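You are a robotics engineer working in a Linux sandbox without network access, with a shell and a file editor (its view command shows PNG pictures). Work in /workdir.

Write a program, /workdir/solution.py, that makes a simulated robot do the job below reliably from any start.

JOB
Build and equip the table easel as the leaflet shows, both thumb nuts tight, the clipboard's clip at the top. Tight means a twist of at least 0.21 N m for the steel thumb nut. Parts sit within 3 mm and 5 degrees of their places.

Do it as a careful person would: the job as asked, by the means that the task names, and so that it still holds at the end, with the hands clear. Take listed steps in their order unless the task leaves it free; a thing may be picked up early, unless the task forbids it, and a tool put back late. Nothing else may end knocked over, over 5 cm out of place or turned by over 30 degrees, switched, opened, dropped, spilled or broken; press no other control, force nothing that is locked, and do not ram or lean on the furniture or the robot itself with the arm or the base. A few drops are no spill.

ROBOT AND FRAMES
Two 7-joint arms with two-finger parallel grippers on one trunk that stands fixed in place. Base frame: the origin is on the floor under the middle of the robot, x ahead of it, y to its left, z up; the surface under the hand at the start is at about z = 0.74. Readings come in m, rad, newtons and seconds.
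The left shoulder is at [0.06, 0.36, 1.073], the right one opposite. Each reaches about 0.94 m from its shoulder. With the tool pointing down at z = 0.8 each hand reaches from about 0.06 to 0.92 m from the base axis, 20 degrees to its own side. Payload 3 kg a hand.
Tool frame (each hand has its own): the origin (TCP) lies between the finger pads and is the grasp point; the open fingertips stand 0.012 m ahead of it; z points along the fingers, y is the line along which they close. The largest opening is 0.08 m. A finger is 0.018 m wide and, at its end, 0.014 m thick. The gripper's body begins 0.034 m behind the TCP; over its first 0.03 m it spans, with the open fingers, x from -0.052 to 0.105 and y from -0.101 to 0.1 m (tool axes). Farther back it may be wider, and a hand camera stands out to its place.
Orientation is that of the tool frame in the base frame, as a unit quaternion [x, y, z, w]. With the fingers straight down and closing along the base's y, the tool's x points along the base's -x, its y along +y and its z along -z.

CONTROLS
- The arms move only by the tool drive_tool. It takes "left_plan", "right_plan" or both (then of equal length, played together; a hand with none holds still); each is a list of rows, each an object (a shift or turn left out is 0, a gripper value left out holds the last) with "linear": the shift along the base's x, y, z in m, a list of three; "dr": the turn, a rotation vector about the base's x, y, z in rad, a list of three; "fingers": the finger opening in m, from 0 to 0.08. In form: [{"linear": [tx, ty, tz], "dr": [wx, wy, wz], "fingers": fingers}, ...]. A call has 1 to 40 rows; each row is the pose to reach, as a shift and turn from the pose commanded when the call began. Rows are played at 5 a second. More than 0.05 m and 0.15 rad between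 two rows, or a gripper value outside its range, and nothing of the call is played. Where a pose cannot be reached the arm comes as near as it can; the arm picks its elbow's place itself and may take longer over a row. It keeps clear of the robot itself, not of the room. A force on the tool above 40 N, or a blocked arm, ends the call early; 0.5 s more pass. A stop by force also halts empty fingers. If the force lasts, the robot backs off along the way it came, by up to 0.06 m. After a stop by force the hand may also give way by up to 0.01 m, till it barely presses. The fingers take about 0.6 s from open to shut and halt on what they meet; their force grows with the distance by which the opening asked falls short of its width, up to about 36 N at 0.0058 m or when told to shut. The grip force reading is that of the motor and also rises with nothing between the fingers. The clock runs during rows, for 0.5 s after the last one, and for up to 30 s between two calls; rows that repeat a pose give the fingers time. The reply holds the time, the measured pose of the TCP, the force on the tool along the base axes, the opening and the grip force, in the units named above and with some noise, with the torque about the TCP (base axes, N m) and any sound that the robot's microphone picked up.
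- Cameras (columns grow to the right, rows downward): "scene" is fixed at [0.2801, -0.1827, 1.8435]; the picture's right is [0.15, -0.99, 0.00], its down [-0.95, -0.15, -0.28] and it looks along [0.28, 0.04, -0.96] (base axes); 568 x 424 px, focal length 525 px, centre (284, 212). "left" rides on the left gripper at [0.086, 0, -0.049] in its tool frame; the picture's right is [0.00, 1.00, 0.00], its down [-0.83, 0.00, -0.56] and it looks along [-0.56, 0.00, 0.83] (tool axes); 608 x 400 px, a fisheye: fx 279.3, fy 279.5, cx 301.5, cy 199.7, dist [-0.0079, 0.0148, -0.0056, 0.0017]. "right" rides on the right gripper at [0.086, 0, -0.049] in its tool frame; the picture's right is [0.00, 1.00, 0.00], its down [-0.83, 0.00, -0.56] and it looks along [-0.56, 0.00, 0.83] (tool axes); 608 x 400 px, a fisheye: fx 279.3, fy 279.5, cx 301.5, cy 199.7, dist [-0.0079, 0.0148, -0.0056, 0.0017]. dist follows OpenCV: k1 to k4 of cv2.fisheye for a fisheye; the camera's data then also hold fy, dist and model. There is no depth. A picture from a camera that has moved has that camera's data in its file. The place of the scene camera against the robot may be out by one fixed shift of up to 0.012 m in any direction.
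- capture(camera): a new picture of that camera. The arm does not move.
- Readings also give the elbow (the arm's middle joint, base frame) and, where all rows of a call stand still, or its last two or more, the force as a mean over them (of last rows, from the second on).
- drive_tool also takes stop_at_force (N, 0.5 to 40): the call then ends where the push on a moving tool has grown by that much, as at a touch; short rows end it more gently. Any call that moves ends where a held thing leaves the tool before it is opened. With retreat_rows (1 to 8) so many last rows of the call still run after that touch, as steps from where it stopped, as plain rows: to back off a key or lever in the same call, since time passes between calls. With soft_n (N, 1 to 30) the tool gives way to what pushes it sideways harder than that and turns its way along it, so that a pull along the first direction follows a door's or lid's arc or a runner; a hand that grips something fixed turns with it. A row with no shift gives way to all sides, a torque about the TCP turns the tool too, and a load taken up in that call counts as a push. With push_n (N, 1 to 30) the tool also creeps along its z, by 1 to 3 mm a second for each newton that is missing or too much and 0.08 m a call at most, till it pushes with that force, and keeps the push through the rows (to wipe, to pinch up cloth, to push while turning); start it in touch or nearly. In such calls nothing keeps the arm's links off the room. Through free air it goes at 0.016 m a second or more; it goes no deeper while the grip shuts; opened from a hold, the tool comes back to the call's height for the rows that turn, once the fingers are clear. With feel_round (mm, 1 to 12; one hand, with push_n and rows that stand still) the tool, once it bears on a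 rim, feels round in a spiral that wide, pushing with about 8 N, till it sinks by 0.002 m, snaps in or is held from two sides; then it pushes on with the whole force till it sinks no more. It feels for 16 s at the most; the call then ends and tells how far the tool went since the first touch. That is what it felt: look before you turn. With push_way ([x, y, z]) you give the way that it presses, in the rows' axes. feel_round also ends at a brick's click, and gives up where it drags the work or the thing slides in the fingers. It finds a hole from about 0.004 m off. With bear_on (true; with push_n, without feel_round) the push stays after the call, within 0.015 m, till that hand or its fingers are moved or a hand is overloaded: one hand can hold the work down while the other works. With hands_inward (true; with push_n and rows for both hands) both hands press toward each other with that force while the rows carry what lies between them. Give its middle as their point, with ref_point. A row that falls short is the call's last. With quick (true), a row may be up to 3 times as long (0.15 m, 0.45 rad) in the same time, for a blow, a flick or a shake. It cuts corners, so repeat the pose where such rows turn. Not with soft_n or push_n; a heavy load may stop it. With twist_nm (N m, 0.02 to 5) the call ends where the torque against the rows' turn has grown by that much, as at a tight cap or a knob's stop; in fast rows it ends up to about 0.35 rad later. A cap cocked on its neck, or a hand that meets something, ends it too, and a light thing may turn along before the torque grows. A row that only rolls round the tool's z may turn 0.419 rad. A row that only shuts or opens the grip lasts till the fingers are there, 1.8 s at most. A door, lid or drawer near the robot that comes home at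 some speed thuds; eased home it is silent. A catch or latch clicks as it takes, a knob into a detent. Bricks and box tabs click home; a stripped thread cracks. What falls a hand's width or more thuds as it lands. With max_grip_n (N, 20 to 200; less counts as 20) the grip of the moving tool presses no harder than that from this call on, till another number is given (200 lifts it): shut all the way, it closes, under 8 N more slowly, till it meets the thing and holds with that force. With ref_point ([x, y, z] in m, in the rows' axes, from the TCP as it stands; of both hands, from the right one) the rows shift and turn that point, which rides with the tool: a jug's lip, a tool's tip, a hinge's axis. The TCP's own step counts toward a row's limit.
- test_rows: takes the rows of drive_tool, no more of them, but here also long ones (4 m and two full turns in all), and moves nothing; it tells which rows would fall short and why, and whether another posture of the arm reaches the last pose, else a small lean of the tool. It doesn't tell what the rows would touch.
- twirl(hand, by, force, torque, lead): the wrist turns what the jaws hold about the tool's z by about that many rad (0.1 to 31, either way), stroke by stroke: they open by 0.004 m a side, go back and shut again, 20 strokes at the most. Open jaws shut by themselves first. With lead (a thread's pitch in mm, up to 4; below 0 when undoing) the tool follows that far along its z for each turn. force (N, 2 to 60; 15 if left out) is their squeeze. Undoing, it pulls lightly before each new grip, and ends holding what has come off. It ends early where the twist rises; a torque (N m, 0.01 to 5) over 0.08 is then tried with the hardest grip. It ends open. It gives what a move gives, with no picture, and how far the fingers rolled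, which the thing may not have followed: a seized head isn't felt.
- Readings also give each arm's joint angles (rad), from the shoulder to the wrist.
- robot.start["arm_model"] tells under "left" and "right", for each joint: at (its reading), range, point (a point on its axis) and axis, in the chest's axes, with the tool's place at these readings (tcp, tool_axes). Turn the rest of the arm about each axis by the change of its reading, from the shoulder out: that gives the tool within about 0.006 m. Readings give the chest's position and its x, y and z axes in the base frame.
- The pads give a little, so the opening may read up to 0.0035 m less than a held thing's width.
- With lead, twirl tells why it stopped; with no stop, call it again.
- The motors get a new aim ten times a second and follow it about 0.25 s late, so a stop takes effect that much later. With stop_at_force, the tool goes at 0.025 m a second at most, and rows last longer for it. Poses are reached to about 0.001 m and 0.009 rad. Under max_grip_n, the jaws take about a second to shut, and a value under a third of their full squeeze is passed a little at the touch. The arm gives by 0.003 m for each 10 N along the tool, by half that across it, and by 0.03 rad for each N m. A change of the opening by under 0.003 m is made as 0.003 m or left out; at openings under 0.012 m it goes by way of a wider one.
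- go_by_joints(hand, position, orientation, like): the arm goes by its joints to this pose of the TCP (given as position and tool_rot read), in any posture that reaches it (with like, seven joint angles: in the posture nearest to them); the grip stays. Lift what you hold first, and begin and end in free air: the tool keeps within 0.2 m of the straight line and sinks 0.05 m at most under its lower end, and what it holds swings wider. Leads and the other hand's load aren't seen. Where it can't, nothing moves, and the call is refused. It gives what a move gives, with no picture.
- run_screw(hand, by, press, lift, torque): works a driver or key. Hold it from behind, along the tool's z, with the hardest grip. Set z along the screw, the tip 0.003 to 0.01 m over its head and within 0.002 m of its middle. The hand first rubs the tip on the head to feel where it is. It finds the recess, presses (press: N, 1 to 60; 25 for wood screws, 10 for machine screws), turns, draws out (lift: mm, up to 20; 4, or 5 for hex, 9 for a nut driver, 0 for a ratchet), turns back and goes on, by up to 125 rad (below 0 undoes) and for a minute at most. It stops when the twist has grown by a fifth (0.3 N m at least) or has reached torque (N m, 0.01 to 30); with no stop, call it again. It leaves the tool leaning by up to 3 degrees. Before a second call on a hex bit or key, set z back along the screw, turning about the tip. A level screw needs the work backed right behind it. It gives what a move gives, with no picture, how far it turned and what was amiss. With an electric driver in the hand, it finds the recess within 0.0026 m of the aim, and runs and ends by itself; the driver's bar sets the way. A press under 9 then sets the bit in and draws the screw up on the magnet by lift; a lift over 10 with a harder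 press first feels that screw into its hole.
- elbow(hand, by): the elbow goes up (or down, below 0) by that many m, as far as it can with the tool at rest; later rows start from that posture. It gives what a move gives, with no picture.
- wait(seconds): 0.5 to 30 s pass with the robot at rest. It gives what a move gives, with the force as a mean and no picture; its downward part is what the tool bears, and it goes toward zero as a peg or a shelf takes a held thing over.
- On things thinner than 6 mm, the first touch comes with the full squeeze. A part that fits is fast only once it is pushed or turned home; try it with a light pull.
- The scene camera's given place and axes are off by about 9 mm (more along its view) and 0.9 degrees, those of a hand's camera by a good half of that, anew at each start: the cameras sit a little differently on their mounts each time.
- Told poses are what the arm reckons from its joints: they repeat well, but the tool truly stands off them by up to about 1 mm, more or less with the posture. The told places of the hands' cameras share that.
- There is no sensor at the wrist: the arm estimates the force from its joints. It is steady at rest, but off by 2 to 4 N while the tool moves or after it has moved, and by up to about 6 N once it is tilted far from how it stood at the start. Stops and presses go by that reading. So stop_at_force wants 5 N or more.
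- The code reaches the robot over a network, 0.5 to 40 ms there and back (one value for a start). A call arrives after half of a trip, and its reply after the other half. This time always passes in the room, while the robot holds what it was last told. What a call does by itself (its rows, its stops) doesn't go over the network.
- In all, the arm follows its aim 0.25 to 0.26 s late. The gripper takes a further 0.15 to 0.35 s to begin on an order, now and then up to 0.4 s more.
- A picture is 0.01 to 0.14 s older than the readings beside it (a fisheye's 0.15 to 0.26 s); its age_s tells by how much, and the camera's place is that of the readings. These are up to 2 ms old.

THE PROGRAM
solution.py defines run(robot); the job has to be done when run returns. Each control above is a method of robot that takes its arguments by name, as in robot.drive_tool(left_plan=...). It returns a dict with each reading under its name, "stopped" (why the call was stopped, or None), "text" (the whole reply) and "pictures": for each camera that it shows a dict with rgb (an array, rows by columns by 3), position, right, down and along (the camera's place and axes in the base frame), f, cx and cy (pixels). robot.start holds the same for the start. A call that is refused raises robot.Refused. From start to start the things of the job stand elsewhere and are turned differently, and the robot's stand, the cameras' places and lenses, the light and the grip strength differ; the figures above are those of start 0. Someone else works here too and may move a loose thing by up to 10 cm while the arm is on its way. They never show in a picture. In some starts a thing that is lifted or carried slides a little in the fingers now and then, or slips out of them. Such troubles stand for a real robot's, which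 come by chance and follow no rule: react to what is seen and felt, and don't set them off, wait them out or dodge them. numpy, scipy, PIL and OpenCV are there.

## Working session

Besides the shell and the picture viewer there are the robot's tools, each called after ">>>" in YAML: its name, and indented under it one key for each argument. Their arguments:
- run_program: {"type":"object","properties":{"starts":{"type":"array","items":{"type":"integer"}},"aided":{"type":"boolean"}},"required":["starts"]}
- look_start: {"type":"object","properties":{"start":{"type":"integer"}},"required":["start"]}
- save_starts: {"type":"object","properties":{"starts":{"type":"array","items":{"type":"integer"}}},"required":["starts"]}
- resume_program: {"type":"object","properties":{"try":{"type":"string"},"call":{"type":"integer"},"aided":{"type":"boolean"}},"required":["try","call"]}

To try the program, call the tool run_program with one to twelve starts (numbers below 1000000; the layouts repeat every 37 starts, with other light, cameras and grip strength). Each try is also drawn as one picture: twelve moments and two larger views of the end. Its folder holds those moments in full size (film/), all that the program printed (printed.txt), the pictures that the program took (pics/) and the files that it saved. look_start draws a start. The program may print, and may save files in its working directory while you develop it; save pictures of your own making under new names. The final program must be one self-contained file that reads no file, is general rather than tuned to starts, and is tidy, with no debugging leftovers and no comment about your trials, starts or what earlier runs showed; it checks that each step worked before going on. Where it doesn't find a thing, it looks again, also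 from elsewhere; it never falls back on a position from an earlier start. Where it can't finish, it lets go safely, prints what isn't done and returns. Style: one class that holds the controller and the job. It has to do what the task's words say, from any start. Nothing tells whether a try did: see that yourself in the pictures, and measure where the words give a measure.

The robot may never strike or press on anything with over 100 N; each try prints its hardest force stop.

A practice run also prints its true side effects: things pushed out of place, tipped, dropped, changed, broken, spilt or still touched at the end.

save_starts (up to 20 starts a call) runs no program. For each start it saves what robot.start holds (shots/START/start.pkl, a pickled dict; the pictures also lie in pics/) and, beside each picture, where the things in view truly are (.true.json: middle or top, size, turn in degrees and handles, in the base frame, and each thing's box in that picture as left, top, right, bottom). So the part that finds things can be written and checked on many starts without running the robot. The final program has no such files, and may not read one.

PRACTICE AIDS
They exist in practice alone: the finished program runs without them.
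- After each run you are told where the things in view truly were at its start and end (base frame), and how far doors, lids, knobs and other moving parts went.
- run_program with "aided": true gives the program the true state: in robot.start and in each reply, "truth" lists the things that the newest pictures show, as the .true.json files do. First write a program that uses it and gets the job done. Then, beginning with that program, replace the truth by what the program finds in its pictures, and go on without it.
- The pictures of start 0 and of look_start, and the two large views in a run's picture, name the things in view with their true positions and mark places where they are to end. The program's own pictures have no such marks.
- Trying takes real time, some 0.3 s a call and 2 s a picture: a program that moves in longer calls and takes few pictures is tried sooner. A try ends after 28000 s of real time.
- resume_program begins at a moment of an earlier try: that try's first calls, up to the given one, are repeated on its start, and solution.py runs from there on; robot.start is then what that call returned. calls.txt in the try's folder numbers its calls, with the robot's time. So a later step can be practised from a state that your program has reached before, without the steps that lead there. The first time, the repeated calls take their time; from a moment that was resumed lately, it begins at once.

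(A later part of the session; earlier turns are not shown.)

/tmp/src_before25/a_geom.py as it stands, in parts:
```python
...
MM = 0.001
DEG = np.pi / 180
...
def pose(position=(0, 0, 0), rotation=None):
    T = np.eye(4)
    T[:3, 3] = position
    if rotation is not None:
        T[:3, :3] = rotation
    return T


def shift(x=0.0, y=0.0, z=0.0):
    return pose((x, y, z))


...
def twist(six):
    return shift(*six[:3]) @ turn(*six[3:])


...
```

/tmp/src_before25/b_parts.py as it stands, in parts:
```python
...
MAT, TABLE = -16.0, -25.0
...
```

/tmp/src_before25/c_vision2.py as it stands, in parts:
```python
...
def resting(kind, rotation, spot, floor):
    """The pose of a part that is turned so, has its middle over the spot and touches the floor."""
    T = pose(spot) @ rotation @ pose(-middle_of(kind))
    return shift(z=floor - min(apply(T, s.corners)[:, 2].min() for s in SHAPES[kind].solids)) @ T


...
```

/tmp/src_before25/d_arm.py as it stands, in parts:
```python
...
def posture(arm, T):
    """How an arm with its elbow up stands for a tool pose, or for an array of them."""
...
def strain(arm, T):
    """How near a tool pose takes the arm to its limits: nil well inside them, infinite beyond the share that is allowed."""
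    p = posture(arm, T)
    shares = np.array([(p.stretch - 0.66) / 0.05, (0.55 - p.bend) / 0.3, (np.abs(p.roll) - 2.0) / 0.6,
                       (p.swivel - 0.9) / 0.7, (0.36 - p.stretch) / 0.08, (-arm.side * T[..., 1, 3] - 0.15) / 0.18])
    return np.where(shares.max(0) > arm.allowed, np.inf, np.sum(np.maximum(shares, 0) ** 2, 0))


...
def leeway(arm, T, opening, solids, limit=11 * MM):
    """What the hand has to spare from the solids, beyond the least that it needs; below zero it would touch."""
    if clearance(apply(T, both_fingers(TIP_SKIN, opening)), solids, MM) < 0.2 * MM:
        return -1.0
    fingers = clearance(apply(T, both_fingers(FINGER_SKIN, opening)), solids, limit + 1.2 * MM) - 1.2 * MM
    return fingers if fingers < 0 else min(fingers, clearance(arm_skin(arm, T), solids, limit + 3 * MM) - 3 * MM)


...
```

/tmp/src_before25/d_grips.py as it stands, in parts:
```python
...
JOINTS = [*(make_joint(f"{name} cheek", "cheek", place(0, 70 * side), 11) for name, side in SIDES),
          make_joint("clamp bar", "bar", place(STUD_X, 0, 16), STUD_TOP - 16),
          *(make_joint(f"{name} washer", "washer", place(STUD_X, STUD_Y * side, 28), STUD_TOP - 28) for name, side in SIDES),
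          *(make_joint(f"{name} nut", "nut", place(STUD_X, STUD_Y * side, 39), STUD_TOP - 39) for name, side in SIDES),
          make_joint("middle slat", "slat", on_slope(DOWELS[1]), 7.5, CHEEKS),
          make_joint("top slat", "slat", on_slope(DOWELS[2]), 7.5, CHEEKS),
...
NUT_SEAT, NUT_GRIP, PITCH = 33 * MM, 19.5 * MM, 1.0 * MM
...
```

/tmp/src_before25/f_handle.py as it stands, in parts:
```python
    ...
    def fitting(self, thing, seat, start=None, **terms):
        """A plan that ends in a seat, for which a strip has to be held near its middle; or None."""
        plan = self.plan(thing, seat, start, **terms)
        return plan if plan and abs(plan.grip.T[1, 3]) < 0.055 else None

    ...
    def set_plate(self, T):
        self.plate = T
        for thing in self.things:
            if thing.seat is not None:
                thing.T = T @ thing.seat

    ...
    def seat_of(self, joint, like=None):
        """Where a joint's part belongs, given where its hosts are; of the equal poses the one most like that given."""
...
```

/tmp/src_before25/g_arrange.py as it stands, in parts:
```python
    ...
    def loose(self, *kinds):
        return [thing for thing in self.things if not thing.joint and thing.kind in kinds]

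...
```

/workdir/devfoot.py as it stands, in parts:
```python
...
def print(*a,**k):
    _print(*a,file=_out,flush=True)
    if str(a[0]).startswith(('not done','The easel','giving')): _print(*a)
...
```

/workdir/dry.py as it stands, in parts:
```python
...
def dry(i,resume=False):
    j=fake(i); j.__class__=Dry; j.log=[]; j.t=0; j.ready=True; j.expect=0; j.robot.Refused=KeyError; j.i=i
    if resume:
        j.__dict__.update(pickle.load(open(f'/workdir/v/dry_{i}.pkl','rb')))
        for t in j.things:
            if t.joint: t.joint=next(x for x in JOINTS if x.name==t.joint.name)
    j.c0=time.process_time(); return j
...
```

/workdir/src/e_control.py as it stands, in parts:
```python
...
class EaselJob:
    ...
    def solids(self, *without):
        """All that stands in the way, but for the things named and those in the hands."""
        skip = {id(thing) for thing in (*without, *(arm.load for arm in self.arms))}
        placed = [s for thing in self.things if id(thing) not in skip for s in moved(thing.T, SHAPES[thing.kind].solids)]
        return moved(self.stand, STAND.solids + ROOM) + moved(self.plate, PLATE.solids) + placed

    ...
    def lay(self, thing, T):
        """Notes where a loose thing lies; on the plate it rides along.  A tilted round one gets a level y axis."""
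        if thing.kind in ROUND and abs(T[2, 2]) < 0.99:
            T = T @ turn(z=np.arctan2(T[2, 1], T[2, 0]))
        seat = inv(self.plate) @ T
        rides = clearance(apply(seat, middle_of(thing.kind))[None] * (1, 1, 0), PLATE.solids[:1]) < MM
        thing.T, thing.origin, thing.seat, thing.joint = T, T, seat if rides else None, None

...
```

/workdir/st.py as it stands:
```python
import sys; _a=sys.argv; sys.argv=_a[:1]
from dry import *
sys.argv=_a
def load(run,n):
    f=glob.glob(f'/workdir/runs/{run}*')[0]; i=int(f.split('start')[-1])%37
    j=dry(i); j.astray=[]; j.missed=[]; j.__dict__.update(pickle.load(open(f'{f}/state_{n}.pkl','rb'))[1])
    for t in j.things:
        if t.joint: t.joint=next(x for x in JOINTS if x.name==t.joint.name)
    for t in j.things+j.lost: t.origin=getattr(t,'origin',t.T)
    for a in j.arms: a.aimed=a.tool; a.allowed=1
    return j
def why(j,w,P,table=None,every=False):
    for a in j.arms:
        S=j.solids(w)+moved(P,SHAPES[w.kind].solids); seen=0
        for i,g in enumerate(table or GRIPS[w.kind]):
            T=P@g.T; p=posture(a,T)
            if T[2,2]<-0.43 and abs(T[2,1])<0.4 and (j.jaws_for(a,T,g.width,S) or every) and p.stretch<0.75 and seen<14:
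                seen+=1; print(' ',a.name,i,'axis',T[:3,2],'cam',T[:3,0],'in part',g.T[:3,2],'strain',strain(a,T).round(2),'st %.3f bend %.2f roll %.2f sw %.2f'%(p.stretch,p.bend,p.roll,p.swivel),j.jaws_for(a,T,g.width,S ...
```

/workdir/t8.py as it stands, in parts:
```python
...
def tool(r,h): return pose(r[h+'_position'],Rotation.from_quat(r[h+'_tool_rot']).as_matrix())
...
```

View /workdir/runs/042_start151/film.png

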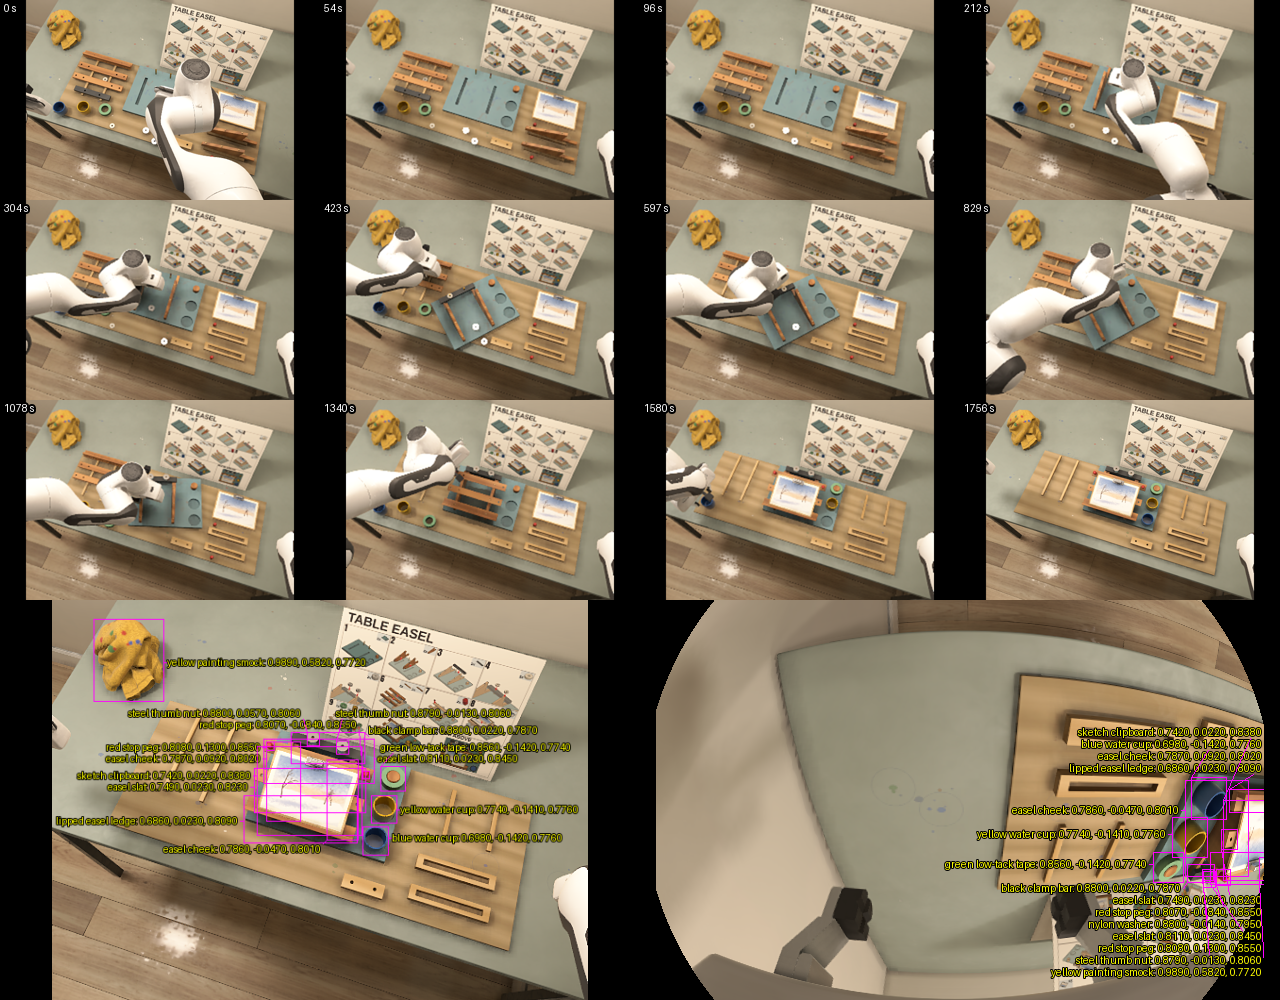

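```bash
cd /workdir && python q9.py 173,179,147,148,149,150,151,152,153,154,155,156 0,0,0,0,0,0,0,0,0,0,0,0 pic 2>&1 | cut -c1-220; cp v/m1.png v/end42.png; cat pv.py; sed -n 1,260p src/f_handle.py
```

```text
173 true 0  | right sup 0.63 0.46 [-1.9 -1.8  0.1] [-1.5 -1.5  0. ] | right sup 0.56 0.83 [0.4 0.1 0.8] [ 0.4 -0.1  0.2]
179 true 0  | right sup 0.71 0.60 [0.4 0.7 1.2] [0.2 1.  0.3] | right sup 0.71 0.80 [-0.9 -0.8  0.5] [-0.4 -1.4  0.2]
147 true 0  | right sup 0.78 0.66 [-0.4 -1.5  1.3] [-0.7  0.6  0.3] | right sup 0.77 0.84 [0.  0.5 0.5] [0.2 0.8 0.1]
148 true 0  | right sup 0.65 0.49 [-1.5 -0.6  0.6] [-1.4  0.3  0.3] | right sup 0.60 0.86 [-0.1 -0.3  0.4] [0.  0.  0.1]
149 true 0  | right sup 0.68 0.67 [-1.  -0.8  0.3] [-0.7  0.7  0.1] | right sup 0.72 0.86 [ 0.2 -0.3  0.5] [ 0.2 -0.3  0.1]
150 true 0  | right sup 0.72 0.52 [-1.7 -0.9 -0.3] [-1.3 -1.1 -0.1] | right sup 0.71 0.82 [ 0.3 -0.7  0.8] [ 0.3 -0.8  0.1]
151 true 0  | right sup 0.66 0.52 [0.5 0.1 2.5] [1.2 0.5 0.5] | right sup 0.63 0.83 [-0.8  0.1  0.6] [-0.5 -0.   0.2]
152 true 0  | _left sup 0.75 0.76 [0.7 1.  0.9] [0.6 1.  0.3] | _left sup 0.71 0.64 [-0.4  0.2  0.6] [-0.3  0.   0.2]
153 true 0  | _left sup 0.71 0.86 [0.8 0.6 0.8] [0.7 0.4 0.2] | _left sup 0.66 0.61 [-0.3 -0.2  1.4] [-0.6 -0.8  0.3]
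154 true 0  | right sup 0.63 0.76 [-0.1  0.3  0.7] [-0.   0.5  0.2] | right sup 0.66 0.82 [-0.7 -0.4  0.7] [-0.4 -0.5  0.2]
155 true 0  | right sup 0.69 0.89 [-0.2 -0.8  0.2] [-0.1 -0.7  0. ] | right sup 0.69 0.80 [-0.6 -0.4  0.4] [-0.5 -0.4  0.1]
156 true 0  | right sup 0.68 0.83 [1.2 0.5 0.5] [ 0.7  0.3 -0. ] | right sup 0.74 0.76 [ 0.6 -0.   0.7] [0.4 0.1 0.2]
# pv.py RUN list x y r   |  pv.py RUN n n n ... [s=] [c=]
import sys,glob,json,os,cv2,numpy as np
d=glob.glob(f'runs/{sys.argv[1]}*')[0]; fs={int(os.path.basename(f).split('_')[0]):f for f in glob.glob(d+'/pics/*.png')}
o=dict(a.split('=') for a in sys.argv if '=' in a); A=[a for a in sys.argv[2:] if '=' not in a]
if A[0]=='list':
    x,y,r=map(float,A[1:4]); out=[]
    for n in sorted(fs):
        p=json.load(open(fs[n][:-4]+'.json')); P=np.array(p['position']); a=np.array(p['along'])+0.25*np.array(p['down'])*0; q=P+a*(0.765-P[2])/min(a[2],-0.05)
        if np.hypot(q[0]-x,q[1]-y)<r: out.append(f'{n}{os.path.basename(fs[n])[len(str(n).zfill(3))+1]}:{P[2]*1000-749:.0f}')
    print(' '.join(out))
else:
    s=float(o.get('s',0.75)); c=int(o.get('c',3)); ims=[]
    for n in map(int,A):
        im=cv2.imread(fs[n])[::-1,::-1]
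        if 'z' in o: im=im[20:220,150:454]
        im=cv2.resize(np.ascontiguousarray(im),None,fx=s,fy=s,interpolation=cv2.INTER_CUBIC); cv2.putText(im,str(n),(5,20),0,0.7,(0,255,255),2); ims.append(im)
    ims+=[ims[0]*0]*(-len(ims)%c); cv2.imwrite('v/m1.png',np.vstack([np.hstack(ims[i:i+c]) for i in range(0,len(ims),c)]))
    # ------------------------------------------------------------ planning

    def jaws_for(self, arm, T, width, solids):
        """The widest useful opening with which the hand can come in to a grip, even a little too low; or None."""
        def free(spare, low=0.0):
            return all(leeway(arm, shift(z=-low) @ T @ shift(z=-back), width + spare, solids) >= 0 for back in (0, 0.012, 0.03))

        if not free(4 * MM):
            return None
        lows = (0, 2.5 * MM) if free(4 * MM, 2.5 * MM) else (0,)
        return width + next((spare for spare in (16 * MM, 10 * MM, 6 * MM) if all(free(spare, low) for low in lows)), 4 * MM)

    def failures_at(self, tools):
        """How often a hand has already failed at about these tool poses, or on its way to them."""
        count = np.zeros(tools.shape[:-2])
        for T in self.missed:
            apart = norm((tools - T)[..., :3, 3], axis=-1)
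            same_line = np.abs(tools[..., :3, 1] @ T[:3, 1]) > 0.94
            count += (apart < 0.012) & same_line | (apart < 0.04) & (norm((tools - T)[..., :3, :3], axis=(-1, -2)) < 0.3)
        return count

    def plan(self, thing, goal, start=None, arms=None, without=(), beside=()):
        """The easiest way for one hand to take a thing and set it down at a goal, or None.

        With a start the thing is taken as lying there, beside some more solids.  If it is in a hand, that grip is kept.
        A peg is held so that the camera looks down on its hole.
        """
        holder = next((arm for arm in self.arms if arm.load is thing and start is None), None)
        table = [Record(T=inv(thing.in_hand), width=holder.opening, cost=0)] if holder else GRIPS[thing.kind]
        if thing.kind == "peg" and goal[2, 2] > 0.9:
            table = [grip for grip in table if apply(grip.T, CAMERA)[2] > 25 * MM]
        if not table:
            return None
        poses = np.array([thing.T if start is None else start] + [goal @ S for S in alike(thing.kind)])
        tools = shift(z=1.5 * MM if holder else 0) @ poses[:, None] @ np.array([grip.T for grip in table])
        slant = np.arccos(-tools[..., 2, 2].clip(-1, 1))
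        toll = np.where(slant < 69 * DEG, 0.5 * slant ** 2, np.inf) + 1.5 * self.failures_at(tools)
        solids, options, known = self.solids(thing, *without), [], {}
        for arm in [holder] if holder else arms or self.arms:
            effort = strain(arm, tools) + strain(arm, shift(z=0.04) @ tools) + toll
            total = effort[1:] + (0.1 * norm(tools[1:] - tools[0], axis=(2, 3)) if holder else effort[0])
            total += np.array([grip.cost for grip in table]) + 0.1 * arm.parked
            options += [(total[i, g], arm, i + 1, g) for i, g in np.argwhere(np.isfinite(total))]

        def jaws(arm, i, g):
            key = arm.name, (tools[i, g].round(5) + 0.0).tobytes()
            if key not in known:
                around = solids + moved(poses[i], SHAPES[thing.kind].solids) * (not holder) + ([] if i else list(beside))
                known[key] = self.jaws_for(arm, tools[i, g], table[g].width, around)
            return known[key]

        for cost, arm, i, g in sorted(options, key=lambda option: option[0]):
            opening = holder.opening if holder else jaws(arm, 0, g)
            if opening and jaws(arm, i, g):
                return Record(cost=cost, thing=thing, arm=arm, grip=table[g], goal=poses[i], jaws=opening, release=jaws(arm, i, g))
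        return None

    def fitting(self, thing, seat, start=None, **terms):
        """A plan that ends in a seat, for which a strip has to be held near its middle; or None."""
        plan = self.plan(thing, seat, start, **terms)
        return plan if plan and abs(plan.grip.T[1, 3]) < 0.055 else None

    # ------------------------------------------------------------ measuring

    def in_view(self, *without):
        """All that can hide something from a camera."""
        held = [arm.load for arm in self.arms if arm.load and not any(arm.load is thing for thing in without)]
        return self.solids(*without) + [s for thing in held for s in moved(thing.T, SHAPES[thing.kind].solids)]

    def mounted(self, *names):
        """The parts that are in their joints: all, or those of the joints named."""
        return [thing for thing in self.things if thing.joint and (not names or thing.joint.name in names)]

    def doubt_all(self):
        """Marks for a check all parts that merely lie on the easel and aren't covered by the clipboard."""
        covered = ("middle slat", "top slat") if self.mounted("clipboard") else ()
        self.doubted = [thing for thing in self.mounted() if thing.joint.hosts and thing.joint.name not in covered]

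    def set_plate(self, T):
        self.plate = T
        for thing in self.things:
            if thing.seat is not None:
                thing.T = T @ thing.seat

    def measure_easel(self, view, span=0.015):
        """Corrects the pose of the plate with all that is on it, if the view shows enough of them.

        If it has been pushed it is looked for within the span.
        """
        parts = self.mounted()
        easel = joined((np.eye(4), PLATE), *((thing.seat, SHAPES[thing.kind]) for thing in parts))
        others = [s for s in self.in_view(*parts) if min(norm(s.middle - apply(self.plate, own.middle)) for own in PLATE.solids) > 1e-6]
        if len(visible_edges(view, easel, self.plate, others)) < 120:
            return
        flat, spread = shift(z=self.stand[2, 3] - self.plate[2, 3]) @ levelled(self.plate), (2, 2, 0.8, 0.2, 0.2, 0.7)
        found = fit([view], easel, self.plate, spread, others, (6, 4, 2.5, 1.5), prior=flat)
        if found.support < 0.62:
            pivot = view.tool[:3, 3] if span < 0.02 else flat[:3, 3]
            poses = [about(pivot, turn(z=a)) @ flat for a in steps(10 + 100 * span, 1) * DEG]
            poses = search([view], easel, poses, grid(*[steps(span, max(1.5 * MM, span / 24))] * 2, [0]), others, 2)
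            found = max(found, best_fit([view], easel, poses, spread, others, (5, 3, 2, 1.5)), key=lambda result: result.support)
        self.trace("easel", view, easel, found, self.plate, others)
        if found.support < 0.43:
            self.astray.append(view.T[:3, 2])
            raise RuntimeError("the easel isn't seen where it was")
        if self.plate_offset(found.T) > 0.015:
            self.doubt_all()
        self.astray = []
        self.set_plate(found.T)

    def measure_load(self, arm, view, fresh=False):
        """Corrects the pose of a held part.

        One picture can't tell a shift sideways from one downward.  A part that is fresh in the fingers may be
        a little off sideways; else it is taken to have sunk between the pads, unless many edges plainly say otherwise.
        """
        thing = arm.load
        frame = arm.tool @ turn(y=np.arctan2(-arm.tool[2, 0], -arm.tool[2, 2]))
        model, others = joined((inv(frame) @ thing.T, SHAPES[thing.kind])), self.in_view(thing)
        caught, sunk, loose = (0.6, 0.15, 0.12, 0.25, 0.35, 0.3), (0.15, 0.15, 1, 0.25, 0.35, 0.3), (2, 0.5, 1, 0.5, 3, 0.5)
        for spread in [caught] * fresh + [sunk]:
            found = fit([view], model, frame, spread, others, (4, 2.5, 1.5))
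            if norm((found.T - frame)[:3, 3]) < 1.3 * MM:
                break
        down = grid([0], [0], np.arange(0.001, 0.012, 0.0005))
        anywhere = grid(steps(0.016, 0.001), [0], np.arange(-0.004, 0.016, 0.001))
        doubtful = found.support < 0.8 or norm((found.T - frame)[:3, 3]) > 0.9 * MM
        for angles, shifts, spread, reach, misses in (([0], down, sunk, 3, 6), ([0], np.zeros((1, 3)), loose, 6, 10),
                                                      (steps(30, 3) * DEG, anywhere, loose, 3, 10)):
            if doubtful and (found.misses >= misses or found.support < 0.5):
                poses = search([view], model, [frame @ turn(y=a) for a in angles], shifts @ frame[:3, :3].T, others, keep=5)
                slid = best_fit([view], model, poses, spread, others, (reach, 4, 2.5, 1.5))
                found = slid if slid.support > found.support + 0.06 and slid.count > max(found.count, 12) else found
        self.trace("load", view, model, found, frame, others)
        if found.support < 0.5:
            raise RuntimeError(f"the {thing.kind} isn't seen in the hand")
        thing.T = found.T @ inv(frame) @ thing.T
        thing.in_hand = inv(arm.tool) @ thing.T

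    def measure_thing(self, thing, views, spread=(3, 3, 0.7, 0.7, 0.7, 2), reaches=(6, 4, 2.5, 1.5), least=0.6):
        """Corrects the pose of a thing.  Tells whether it was seen."""
        found = fit(views, SHAPES[thing.kind], thing.T, spread, self.in_view(thing), reaches)
        self.trace(thing.kind, views[0], SHAPES[thing.kind], found, thing.T, self.in_view(thing))
        seen = found.support > least and found.count > 5
        if seen:
            thing.T = found.T
        return seen

    def check_place(self, thing, arm):
        """Makes sure that a loose thing lies where it is thought to be, with a second look if need be; else it counts as lost."""
        view = self.look(arm)
        if len(visible_edges(view, SHAPES[thing.kind], thing.T, self.in_view(thing))) < 25 or not self.measure_thing(thing, [view]):
            view = self.look_at(apply(thing.T, middle_of(thing.kind)), 0.16 if thing.kind in ROUND else 0.22, [arm])
            if not self.measure_thing(thing, [view], least=0.72):
                self.forget(thing)
                raise RuntimeError(f"the {thing.kind} isn't where it was")
        self.lay(thing, thing.T)

    def seat_of(self, joint, like=None):
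        """Where a joint's part belongs, given where its hosts are; of the equal poses the one most like that given."""
        seat = self.plate @ joint.seat
        hosts = self.mounted(*joint.hosts) if joint.hosts else []
        if hosts:
            offsets, pins = [], []
            for host in hosts:
                nominal = min((self.plate @ host.joint.seat @ S for S in alike(host.kind)), key=lambda T: norm(T - host.T))
                pins.append((0, host.joint.seat[1, 3], 0))
                offsets.append(apply(inv(seat) @ host.T @ inv(nominal) @ seat, pins[-1]) - pins[-1])
            yaw = (offsets[-1][0] - offsets[0][0]) / (pins[0][1] - pins[-1][1]) if len(hosts) > 1 else 0
            seat = seat @ pose(np.mean(offsets, 0)) @ turn(z=yaw)
        if like is not None and joint.kind in ROUND:
            return seat @ turn(z=yaw_of(inv(seat) @ like))
        return seat if like is None else min((seat @ S for S in alike(joint.kind)), key=lambda T: norm(T - like))

    def measure_seat(self, joint, view):
        """Corrects the poses of the easel and of the parts that carry a joint."""
        self.measure_easel(view)
        for host in self.mounted(*joint.hosts) if joint.hosts else []:
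            if self.measure_thing(host, [view], (0.6, 0.6, 0.3, 0.5, 0.2, 0.3), (4, 2.5, 1.5), 0.48):
                host.seat = inv(self.plate) @ host.T
            elif joint.kind == "peg":
                self.doubted.append(host)
                raise RuntimeError(f"the {host.joint.name} isn't seen in its place")

    def measure_joint(self, joint, arm):
        """Measures the held part and, unless that hides it, its seat in the same picture.  Gives the seat."""
        view = self.look(arm)
        if joint.kind != "clipboard":
            self.measure_seat(joint, view)
        self.measure_load(arm, view)
        return self.seat_of(joint, arm.load.T)

    def misfit(self, thing, joint):
        """How far a part is from its seat, as a share of what is allowed."""
        error = untwist(inv(self.seat_of(joint, thing.T)) @ thing.T)
        self.trace("sits", error)
        if joint.kind == "nut":
            error[2] = max(0, error[2] - 3.5 * MM) if error[2] > 0 else min(0, error[2] + joint.seat[2, 3] - NUT_SEAT)
        return max(norm(error[:3]) / (2.4 * MM), norm(error[3:]) / (4 * DEG))

    def sits_well(self, thing, joint, views):
        """Whether the views show a part in its joint."""
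        spread = (1, 1, 1, 1, 1, 1) if len(views) == 1 else (2, 2, 2, 3, 3, 2)
        return self.measure_thing(thing, views, spread) and self.misfit(thing, joint) < 1

    def verify(self, thing, joint, views):
        """Checks that a part is in its joint, with up to two closer looks; else it counts as lost, with all that it carries."""
        expected = thing.T
        for looks in range(3):
            if views and self.sits_well(thing, joint, views):
                seat = inv(self.plate) @ self.seat_of(joint, thing.T)
                thing.joint, thing.seat = joint, thing.seat if joint.name in self.tight else seat
                return self.set_plate(self.plate)
            if looks < 2:
                thing.T, reach = expected, 0.16 if thing.kind in ROUND else 0.24
                middle = apply(expected, middle_of(thing.kind))
                views = [self.look_at(middle, reach, unlike=[view.T[:3, 2] for view in views])] + views[:looks]
                self.measure_easel(views[0])
        for other in [thing] + [other for other in self.mounted() if joint.name in other.joint.hosts]:
            self.forget(other)
        raise RuntimeError(f"the {joint.name} doesn't sit in its place")

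    def trace(self, *items):
        pass

    # ------------------------------------------------------------ handling

    def creep(self, arm, goal, force=6, stride=1.5 * MM):
        """Goes slowly to a pose.  Tells whether something stopped the hand."""
        return bool(self.go(arm, goal, stride=stride, rest=2, stop_at_force=force))

    def approach(self, arm, thing, hold, opening):
        """Brings a hand before a hold on a loose thing and measures the thing anew."""
        self.travel(arm, thing.T @ hold @ shift(z=-0.035), opening)
        before = arm.tool
        self.check_place(thing, arm)
        if arm.tool is not before:
            self.travel(arm, thing.T @ hold @ shift(z=-0.035), opening)

    def grasp(self, plan):
        """Closes a hand on the thing before it.  Tells whether it has it; if not, the hand has drawn back."""
        arm, grip, thing = plan.arm, plan.grip, plan.thing
        goal = thing.T @ grip.T
        self.go(arm, goal @ shift(z=-0.028), rest=1)
        blocked = self.creep(arm, goal, 8, 5 * MM) and norm((arm.tool - goal)[:3, 3]) > 2 * MM
        if not blocked:
            self.set_fingers(arm, 0, max_grip_n=grip.force)
        if blocked or not -4.5 * MM < arm.opening - grip.width < 3 * MM:
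            self.missed.append(goal)
            self.release(arm, plan.jaws)
            return False
        thing.in_hand = inv(arm.tool) @ thing.T
        thing.in_hand[1, 3] = inv(grip.T)[1, 3]
        arm.load, thing.seat, thing.width, thing.tries = thing, None, arm.opening, 0
        return True

    def pick(self, plan):
        """Takes a thing and lifts it; if it slides far in the fingers meanwhile, it is put back."""
        arm, thing = plan.arm, plan.thing
        self.approach(arm, thing, plan.grip.T, plan.jaws)
```

View /workdir/v/end42.png

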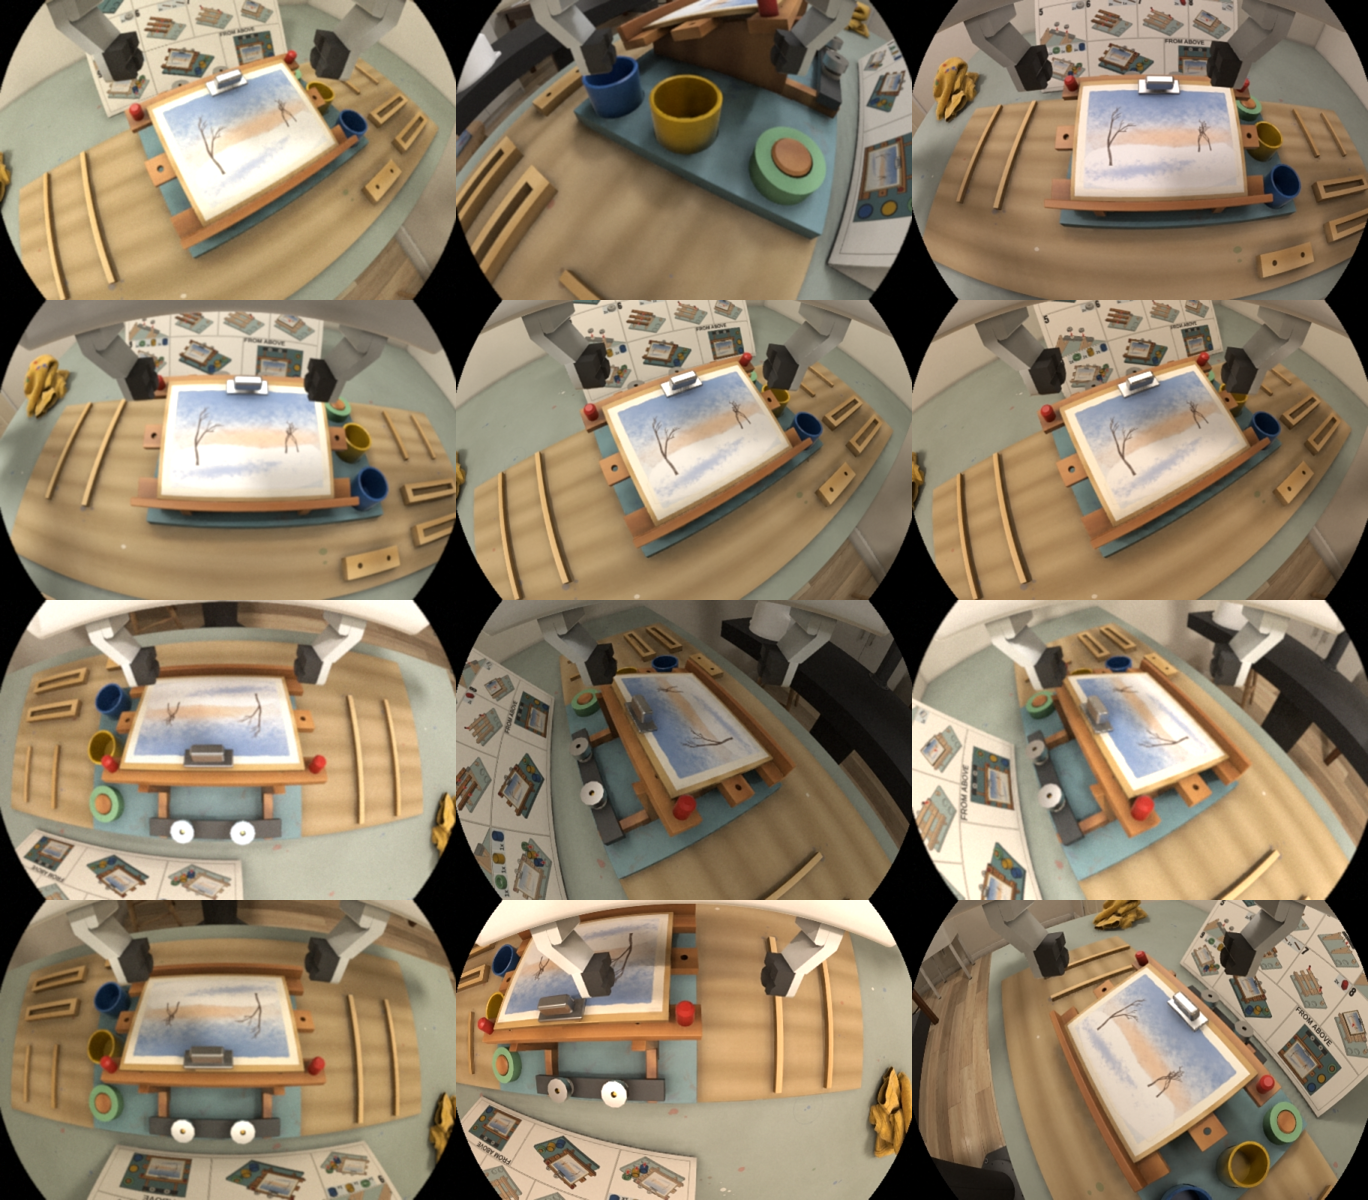

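```bash
cd /workdir && sed -n 260,345p src/f_handle.py; python pv.py 042_start151 list 0.581 0.399 0.08; grep -n "" runs/042_start151/calls.txt | sed -n '715,790p' | cut -c1-170
```

```text
        self.approach(arm, thing, plan.grip.T, plan.jaws)
        if not self.grasp(plan):
            self.forget(thing)
            raise RuntimeError(f"the {thing.kind} wasn't caught")
        caught, out = thing.in_hand, thing.T[:3, 2] if thing.T[2, 2] > 0.9 else UP
        self.go(arm, pose(0.018 * out) @ arm.tool, stride=6 * MM, rest=3)
        self.measure_load(arm, self.look(arm), fresh=True)
        if norm((thing.in_hand @ inv(caught))[:3, 3]) > 5.5 * MM:
            self.creep(arm, pose((thing.origin - thing.T)[:3, 3]) @ arm.tool)
            self.release(arm, plan.jaws)
            self.lay(thing, thing.origin)
            raise RuntimeError(f"the {thing.kind} slid in the fingers")

    def aim(self, arm, goal):
        """The tool's pose that puts its load at a goal."""
        return goal @ inv(arm.load.in_hand)

    def release(self, arm, opening):
        arm.load = None
        self.set_fingers(arm, opening)
        self.go(arm, arm.tool @ shift(z=-0.035), stride=0.012, rest=3)

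    def set_down(self, plan):
        """Takes a thing to a free spot.  If it is let go at a tilt it has to be found anew."""
        arm, thing = plan.arm, plan.thing
        if not arm.load:
            self.pick(plan)
            plan = self.plan(thing, plan.goal) or plan
        self.travel(arm, self.aim(arm, shift(z=0.016 + SAG.get(thing.kind, 0)) @ plan.goal))
        self.measure_load(arm, self.look(arm))
        if thing.kind == "cheek":
            self.press_in(arm, plan.goal)
        else:
            self.go(arm, self.aim(arm, shift(z=0.008) @ plan.goal), stride=5 * MM, rest=1)
            self.creep(arm, self.aim(arm, plan.goal))
        self.release(arm, plan.release)
        self.lay(thing, plan.goal)
        if plan.goal[2, 2] < 0.99:
            self.forget(thing)
        else:
            self.check_place(thing, arm)

    def let_down(self, arm):
        """Lowers a load straight down till it rests on something, and lets go of it."""
        thing = arm.load
        self.creep(arm, shift(z=self.stand[2, 3] + TABLE * MM - arm.tool[2, 3]) @ arm.tool, stride=4 * MM)
        self.missed.append(arm.tool)
        self.release(arm, thing.width + 0.01)
        self.forget(thing)

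    def hover(self, joint, arm, above):
        """Brings the held part to a pose given in its seat's frame, measuring both anew after each move.  Gives the seat."""
        for _ in range(5):
            seat = self.measure_joint(joint, arm)
            error = untwist(inv(seat @ above) @ arm.load.T)
            self.trace("error", error)
            if norm(error[:2]) < 0.55 * MM and norm(error[3:]) < 0.7 * DEG and -1.5 * MM < error[2] < 4 * MM:
                break
            if norm(error[3:]) > 5 * DEG and not self.plan(arm.load, seat):
                raise RuntimeError(f"the {joint.kind} has turned in the fingers")
            self.go(arm, self.aim(arm, seat @ above), stride=5 * MM, rest=3)
        return seat

    def press_in(self, arm, seat):
        """Lowers the held part into its seat; where it catches on the rim it is felt in."""
        for force in (6, 9):
            self.creep(arm, self.aim(arm, seat @ shift(z=-MM)), force)
            self.trace("after", untwist(inv(seat) @ arm.load.T), arm.force)
            if (inv(seat) @ arm.load.T)[2, 3] < 1.8 * MM:
                return
        self.drive(arm, [arm.aimed] * 2, push_n=8, push_way=(-seat[:3, 2]).tolist(), feel_round=3)
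        self.trace("felt", untwist(inv(seat) @ arm.load.T), self.robot.last["text"][-300:], arm.force)

    def ease_in(self, joint, arm, seat):
        """Lowers a peg step by step, as the slat's free end bears no force.  Gives up as soon as the hand lags or the slat tips."""
        slat = self.mounted(*joint.hosts)[0]
        fulcrum = seat @ place(0, -np.sign(joint.seat[1, 3]) * 31, -1)
        model, supports = joined((inv(fulcrum) @ slat.T, SHAPES[slat.kind])), []
        for depth in np.array([-0.6, 0.4, 1.4, 2.4, 3.6, 4.9, 6.2, 7.4, 8.4]) * MM:
            self.go(arm, self.aim(arm, seat @ shift(z=joint.entry - depth)), stride=1.5 * MM, rest=3)
            view, others = self.look(arm), self.in_view(slat)
            found = best_fit([view], model, [fulcrum @ turn(x=a) for a in steps(3, 1.5) * DEG], (0.5, 0.5, 0.15, 2, 0.2, 0.3), others)
            self.trace("tip", view, model, found, fulcrum, others)
            self.trace("step", untwist(inv(seat) @ arm.load.T), arm.force)
            supports.append(found.support)
            lags = depth < 8 * MM and (inv(seat) @ arm.load.T)[2, 3] > joint.entry - depth + MM
28l:192 41l:161 44l:142 822l:141 827l:126 829l:126 831l:123 836l:141 840l:141 845l:125 847l:125 849l:124 854l:141 857l:141 862l:126 864l:126 866l:124 871l:141 874l:141 879l:126 881l:126 884l:124 889l:141 892l:141 897l:125
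715:715 1437.5 s capture
716:716 1438.9 s drive_tool
717:717 1438.9 s capture
718:718 1443.3 s drive_tool
719:719 1445.0 s drive_tool
720:720 1445.0 s capture
721:721 1447.5 s drive_tool
722:722 1449.2 s drive_tool
723:723 1451.7 s drive_tool
724:724 1451.7 s capture
725:725 1457.5 s drive_tool
726:726 1457.5 s capture
727:727 1458.5 s drive_tool
728:728 1460.6 s drive_tool
729:729 1462.1 s drive_tool
730:730 1463.8 s drive_tool
731:731 1463.8 s capture
732:732 1478.7 s drive_tool
733:733 1480.9 s drive_tool
734:734 1480.9 s capture
735:735 1485.9 s drive_tool
736:736 1485.9 s capture
737:737 1487.3 s drive_tool
738:738 1489.0 s drive_tool
739:739 1489.0 s capture
740:740 1500.7 s drive_tool
741:741 1500.7 s capture
742:742 1501.6 s drive_tool
743:743 1503.8 s drive_tool
744:744 1505.3 s drive_tool
745:745 1507.2 s drive_tool
746:746 1507.2 s capture
747:747 1525.4 s drive_tool
748:748 1526.7 s drive_tool
749:749 1526.7 s capture
750:750 1528.1 s drive_tool
751:751 1528.1 s capture
752:752 1529.5 s drive_tool
753:753 1529.5 s capture
754:754 1530.9 s drive_tool
755:755 1531.0 s capture
756:756 1532.3 s drive_tool
757:757 1532.4 s capture
758:758 1533.8 s drive_tool
759:759 1537.1 s drive_tool
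760:760 1537.1 s capture
761:761 1539.1 s drive_tool
762:762 1540.8 s drive_tool
763:763 1540.9 s capture
764:764 1556.6 s drive_tool
765:765 1558.5 s go_by_joints
766:766 1563.2 s drive_tool
767:767 1563.2 s capture
768:768 1564.1 s drive_tool
769:769 1566.2 s drive_tool
770:770 1567.8 s drive_tool
771:771 1569.5 s drive_tool
772:772 1569.5 s capture
773:773 1570.7 s drive_tool
774:774 1570.7 s capture
775:775 1572.7 s drive_tool
776:776 1572.7 s capture
777:777 1573.9 s drive_tool
778:778 1576.0 s drive_tool
779:779 1577.5 s drive_tool
780:780 1579.3 s drive_tool
781:781 1579.3 s capture
782:782 1580.4 s drive_tool
783:783 1597.6 s drive_tool
784:784 1597.6 s capture
785:785 1598.6 s drive_tool
786:786 1600.7 s drive_tool
787:787 1602.2 s drive_tool
788:788 1604.2 s drive_tool
789:789 1604.2 s capture
790:790 1605.3 s drive_tool
```

```bash
cd /workdir && sed -n 345,400p src/f_handle.py; grep -n "lie well" src/*.py; python pv.py 042_start151 822 827 829 831 836 840 845 892 897 s=0.75 c=3
```

```text
            lags = depth < 8 * MM and (inv(seat) @ arm.load.T)[2, 3] > joint.entry - depth + MM
            if lags or found.support < max(0.4, supports[0] - 0.22) or abs(untwist(inv(fulcrum) @ found.T)[3]) > 1.3 * DEG:
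                self.go(arm, pose((depth + 4 * MM) * seat[:3, 2]) @ arm.tool, stride=MM, rest=3)
                return False
        return True

    def insert(self, joint, plan):
        """Puts the held part into its seat.

        Further tries with a peg are shifted along the line of sight, where the picture tells least.
        The clipboard comes down a little short of the lip and is slid against it; seen from the side it seems a little too far off.
        """
        arm, thing = plan.arm, plan.thing
        aside = place(*{"clipboard": (2.5, -0.9 * plan.grip.T[1, 0]), "cheek": (-0.8, 0)}.get(joint.kind, (0, 0)))
        above = aside @ shift(z=joint.entry + 4 * MM)
        self.travel(arm, self.aim(arm, plan.goal @ above @ shift(z=3 * MM + SAG.get(thing.kind, 0))))
        for offset in np.array([0, 0, 1, -1, 2, -2]) * MM:
            seat = self.hover(joint, arm, above)
            if joint.kind == "peg":
                if self.ease_in(joint, arm, pose(offset * np.cross(arm.tool[:3, 1], -seat[:3, 2])) @ seat):
                    return seat
                continue
            self.press_in(arm, seat @ aside)
            if joint.kind == "clipboard":
                self.go(arm, self.aim(arm, seat @ aside @ shift(x=-3 * MM)), stride=MM)
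            seat = self.measure_joint(joint, arm)
            error = untwist(inv(seat) @ thing.T)
            self.trace("seated", error)
            if error[2] < (3.5 if joint.kind == "nut" else 2.2) * MM and norm(error[:2]) < 2.5 * MM and norm(error[3:]) < 3 * DEG:
                return seat
            self.go(arm, self.aim(arm, seat @ above @ shift(*error[:2], 2 * MM)), stride=4 * MM, rest=3)
        raise RuntimeError(f"the {joint.name} didn't go into its seat")

    def mount(self, joint, plan):
        """Puts a part into its joint and checks that it sits there."""
        arm, thing = plan.arm, plan.thing
        if not arm.load:
            if joint.kind == "clipboard":
                self.travel(arm, plan.goal @ plan.grip.T @ shift(z=-0.05), OPEN)
                view = self.look(arm)
                self.measure_seat(joint, view)
                for part in self.mounted():
                    if part.joint.hosts:
                        self.verify(part, part.joint, [view])
            self.pick(plan)
            plan = self.fitting(thing, self.seat_of(joint))
            if not plan:
                raise RuntimeError(f"the {thing.kind} doesn't lie well in the fingers")
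        seat = self.insert(joint, plan)
        self.release(arm, plan.release)
        self.lay(thing, seat)
        views = [] if joint.kind == "clipboard" else [self.look(arm)]
        for view in views:
            self.measure_easel(view)
        self.verify(thing, joint, views)
        for slat in self.mounted(*joint.hosts) if joint.kind == "peg" else []:
src/f_handle.py:392:                raise RuntimeError(f"the {thing.kind} doesn't lie well in the fingers")
```

View /workdir/v/m1.png

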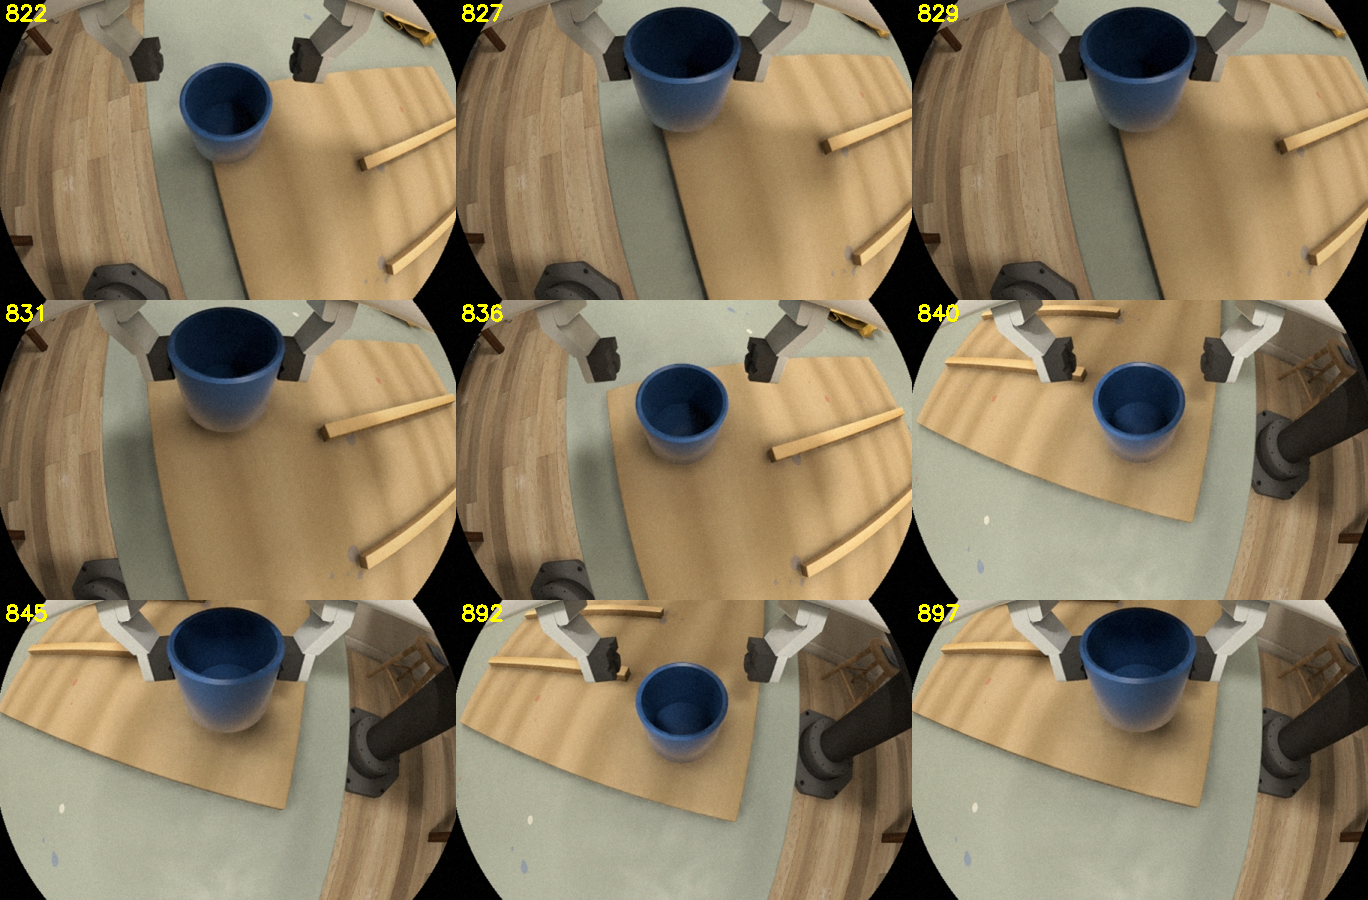

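```bash
cd /workdir && cat > r151.py <<'EOF'
from st import *
rng=np.random.default_rng(0)
def setup(i,kind,xy=None):
    j=dry(i); j.missed=[]; j.astray=[]
    for jt in JOINTS:
        if jt.kind==kind: break
        t=[t for t in j.things if t.kind==jt.kind and not t.joint][0]; t.joint=jt; t.seat=jt.seat if jt.kind!='nut' else shift(*jt.seat[:2,3],NUT_SEAT)
    j.set_plate(j.plate); c=j.loose(kind)[0]
    if xy: j.lay(c,pose((*xy,j.stand[2,3]+MAT*MM))@resting(kind,np.eye(4),np.zeros(3),0))
    return j,jt,c
if __name__=='__main__':
  for xy in (None,(0.607,0.385)):
    j,jt,c=setup(3,'blue cup',xy); seat=j.seat_of(jt)
    p=j.fitting(c,seat); a=p.arm; G=p.goal@p.grip.T; q=posture(a,G)
    print(mm(c.T),a.name,round(p.cost,2),mm(p.grip.T),p.jaws,p.release,'goal',G[:3,2],G[:3,0],f'st {q.stretch:.3f} b {q.bend:.2f} r {q.roll:.2f} sw {q.swivel:.2f}',strain(a,G),strain(a,shift(z=.04)@G))
    S=j.solids(c)
    print([ [round(1000*leeway(a,shift(z=up)@G@shift(z=-b),p.grip.width+sp*MM,S),1) for b in (0,.012,.03)] for sp in (4,6,10) for up in (0,1.5*MM)])
    T0=c.T; ok=0
    for k in range(30):
        a.tool=T0@p.grip.T; a.opening=p.grip.width+rng.uniform(-1.5,0.3)*MM; a.load=c
        c.in_hand=twist(np.r_[rng.normal(0,.5*MM,3),rng.normal(0,.4*DEG,3)])@inv(p.grip.T); c.T=a.tool@c.in_hand
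        ok+=bool(j.fitting(c,seat))
    print('held ok',ok,'of 30')
EOF
python r151.py; grep -n "def alike" -A8 src/*.py
```

```text
[581. 399. 749.   0.   0.   0.] left 3.98 [   0.     0.    38.3  -63.1 -152.4   -8.9] 0.066 0.056 goal [-0.07 -0.27 -0.96] [-0.25 -0.93  0.28] st 0.708 b 1.00 r 2.55 sw 0.31 1.7879424510204207 1.671549621137193
[[np.float64(0.5), np.float64(2.1), 11.0], [np.float64(1.4), np.float64(3.5), 11.0], [np.float64(0.5), np.float64(2.1), np.float64(8.8)], [np.float64(0.9), np.float64(3.5), 11.0], [np.float64(-1.1), np.float64(2.1), np.float64(8.8)], [np.float64(-1.1), np.float64(3.5), np.float64(10.3)]]
held ok 25 of 30
[607. 385. 749.   0.   0.   0.] left 3.98 [   0.     0.    38.3  -63.1 -152.4   -8.9] 0.066 0.056 goal [-0.07 -0.27 -0.96] [-0.25 -0.93  0.28] st 0.708 b 1.00 r 2.55 sw 0.31 1.7879424510204207 1.671549621137193
[[np.float64(0.5), np.float64(2.1), 11.0], [np.float64(1.4), np.float64(3.5), 11.0], [np.float64(0.5), np.float64(2.1), np.float64(8.8)], [np.float64(0.9), np.float64(3.5), 11.0], [np.float64(-1.1), np.float64(2.1), np.float64(8.8)], [np.float64(-1.1), np.float64(3.5), np.float64(10.3)]]
held ok 29 of 30
src/d_grips.py:96:def alike(kind):
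src/d_grips.py-97-    """The turns that leave a part as it was."""
src/d_grips.py-98-    angles = ALL_ROUND if kind in ROUND else (0, 180) if kind in ("bar", "slat") else (0,)
src/d_grips.py-99-    return [place(yaw=a) for a in angles]
src/d_grips.py-100-
src/d_grips.py-101-
src/d_grips.py-102-def make_joint(name, kind, seat, entry, hosts=()):
src/d_grips.py-103-    """A part's place in the plate's frame, how far it sinks in there (mm), and the joints that carry it."""
src/d_grips.py-104-    return Record(name=name, kind=kind, seat=seat, entry=entry * MM, hosts=hosts)
```

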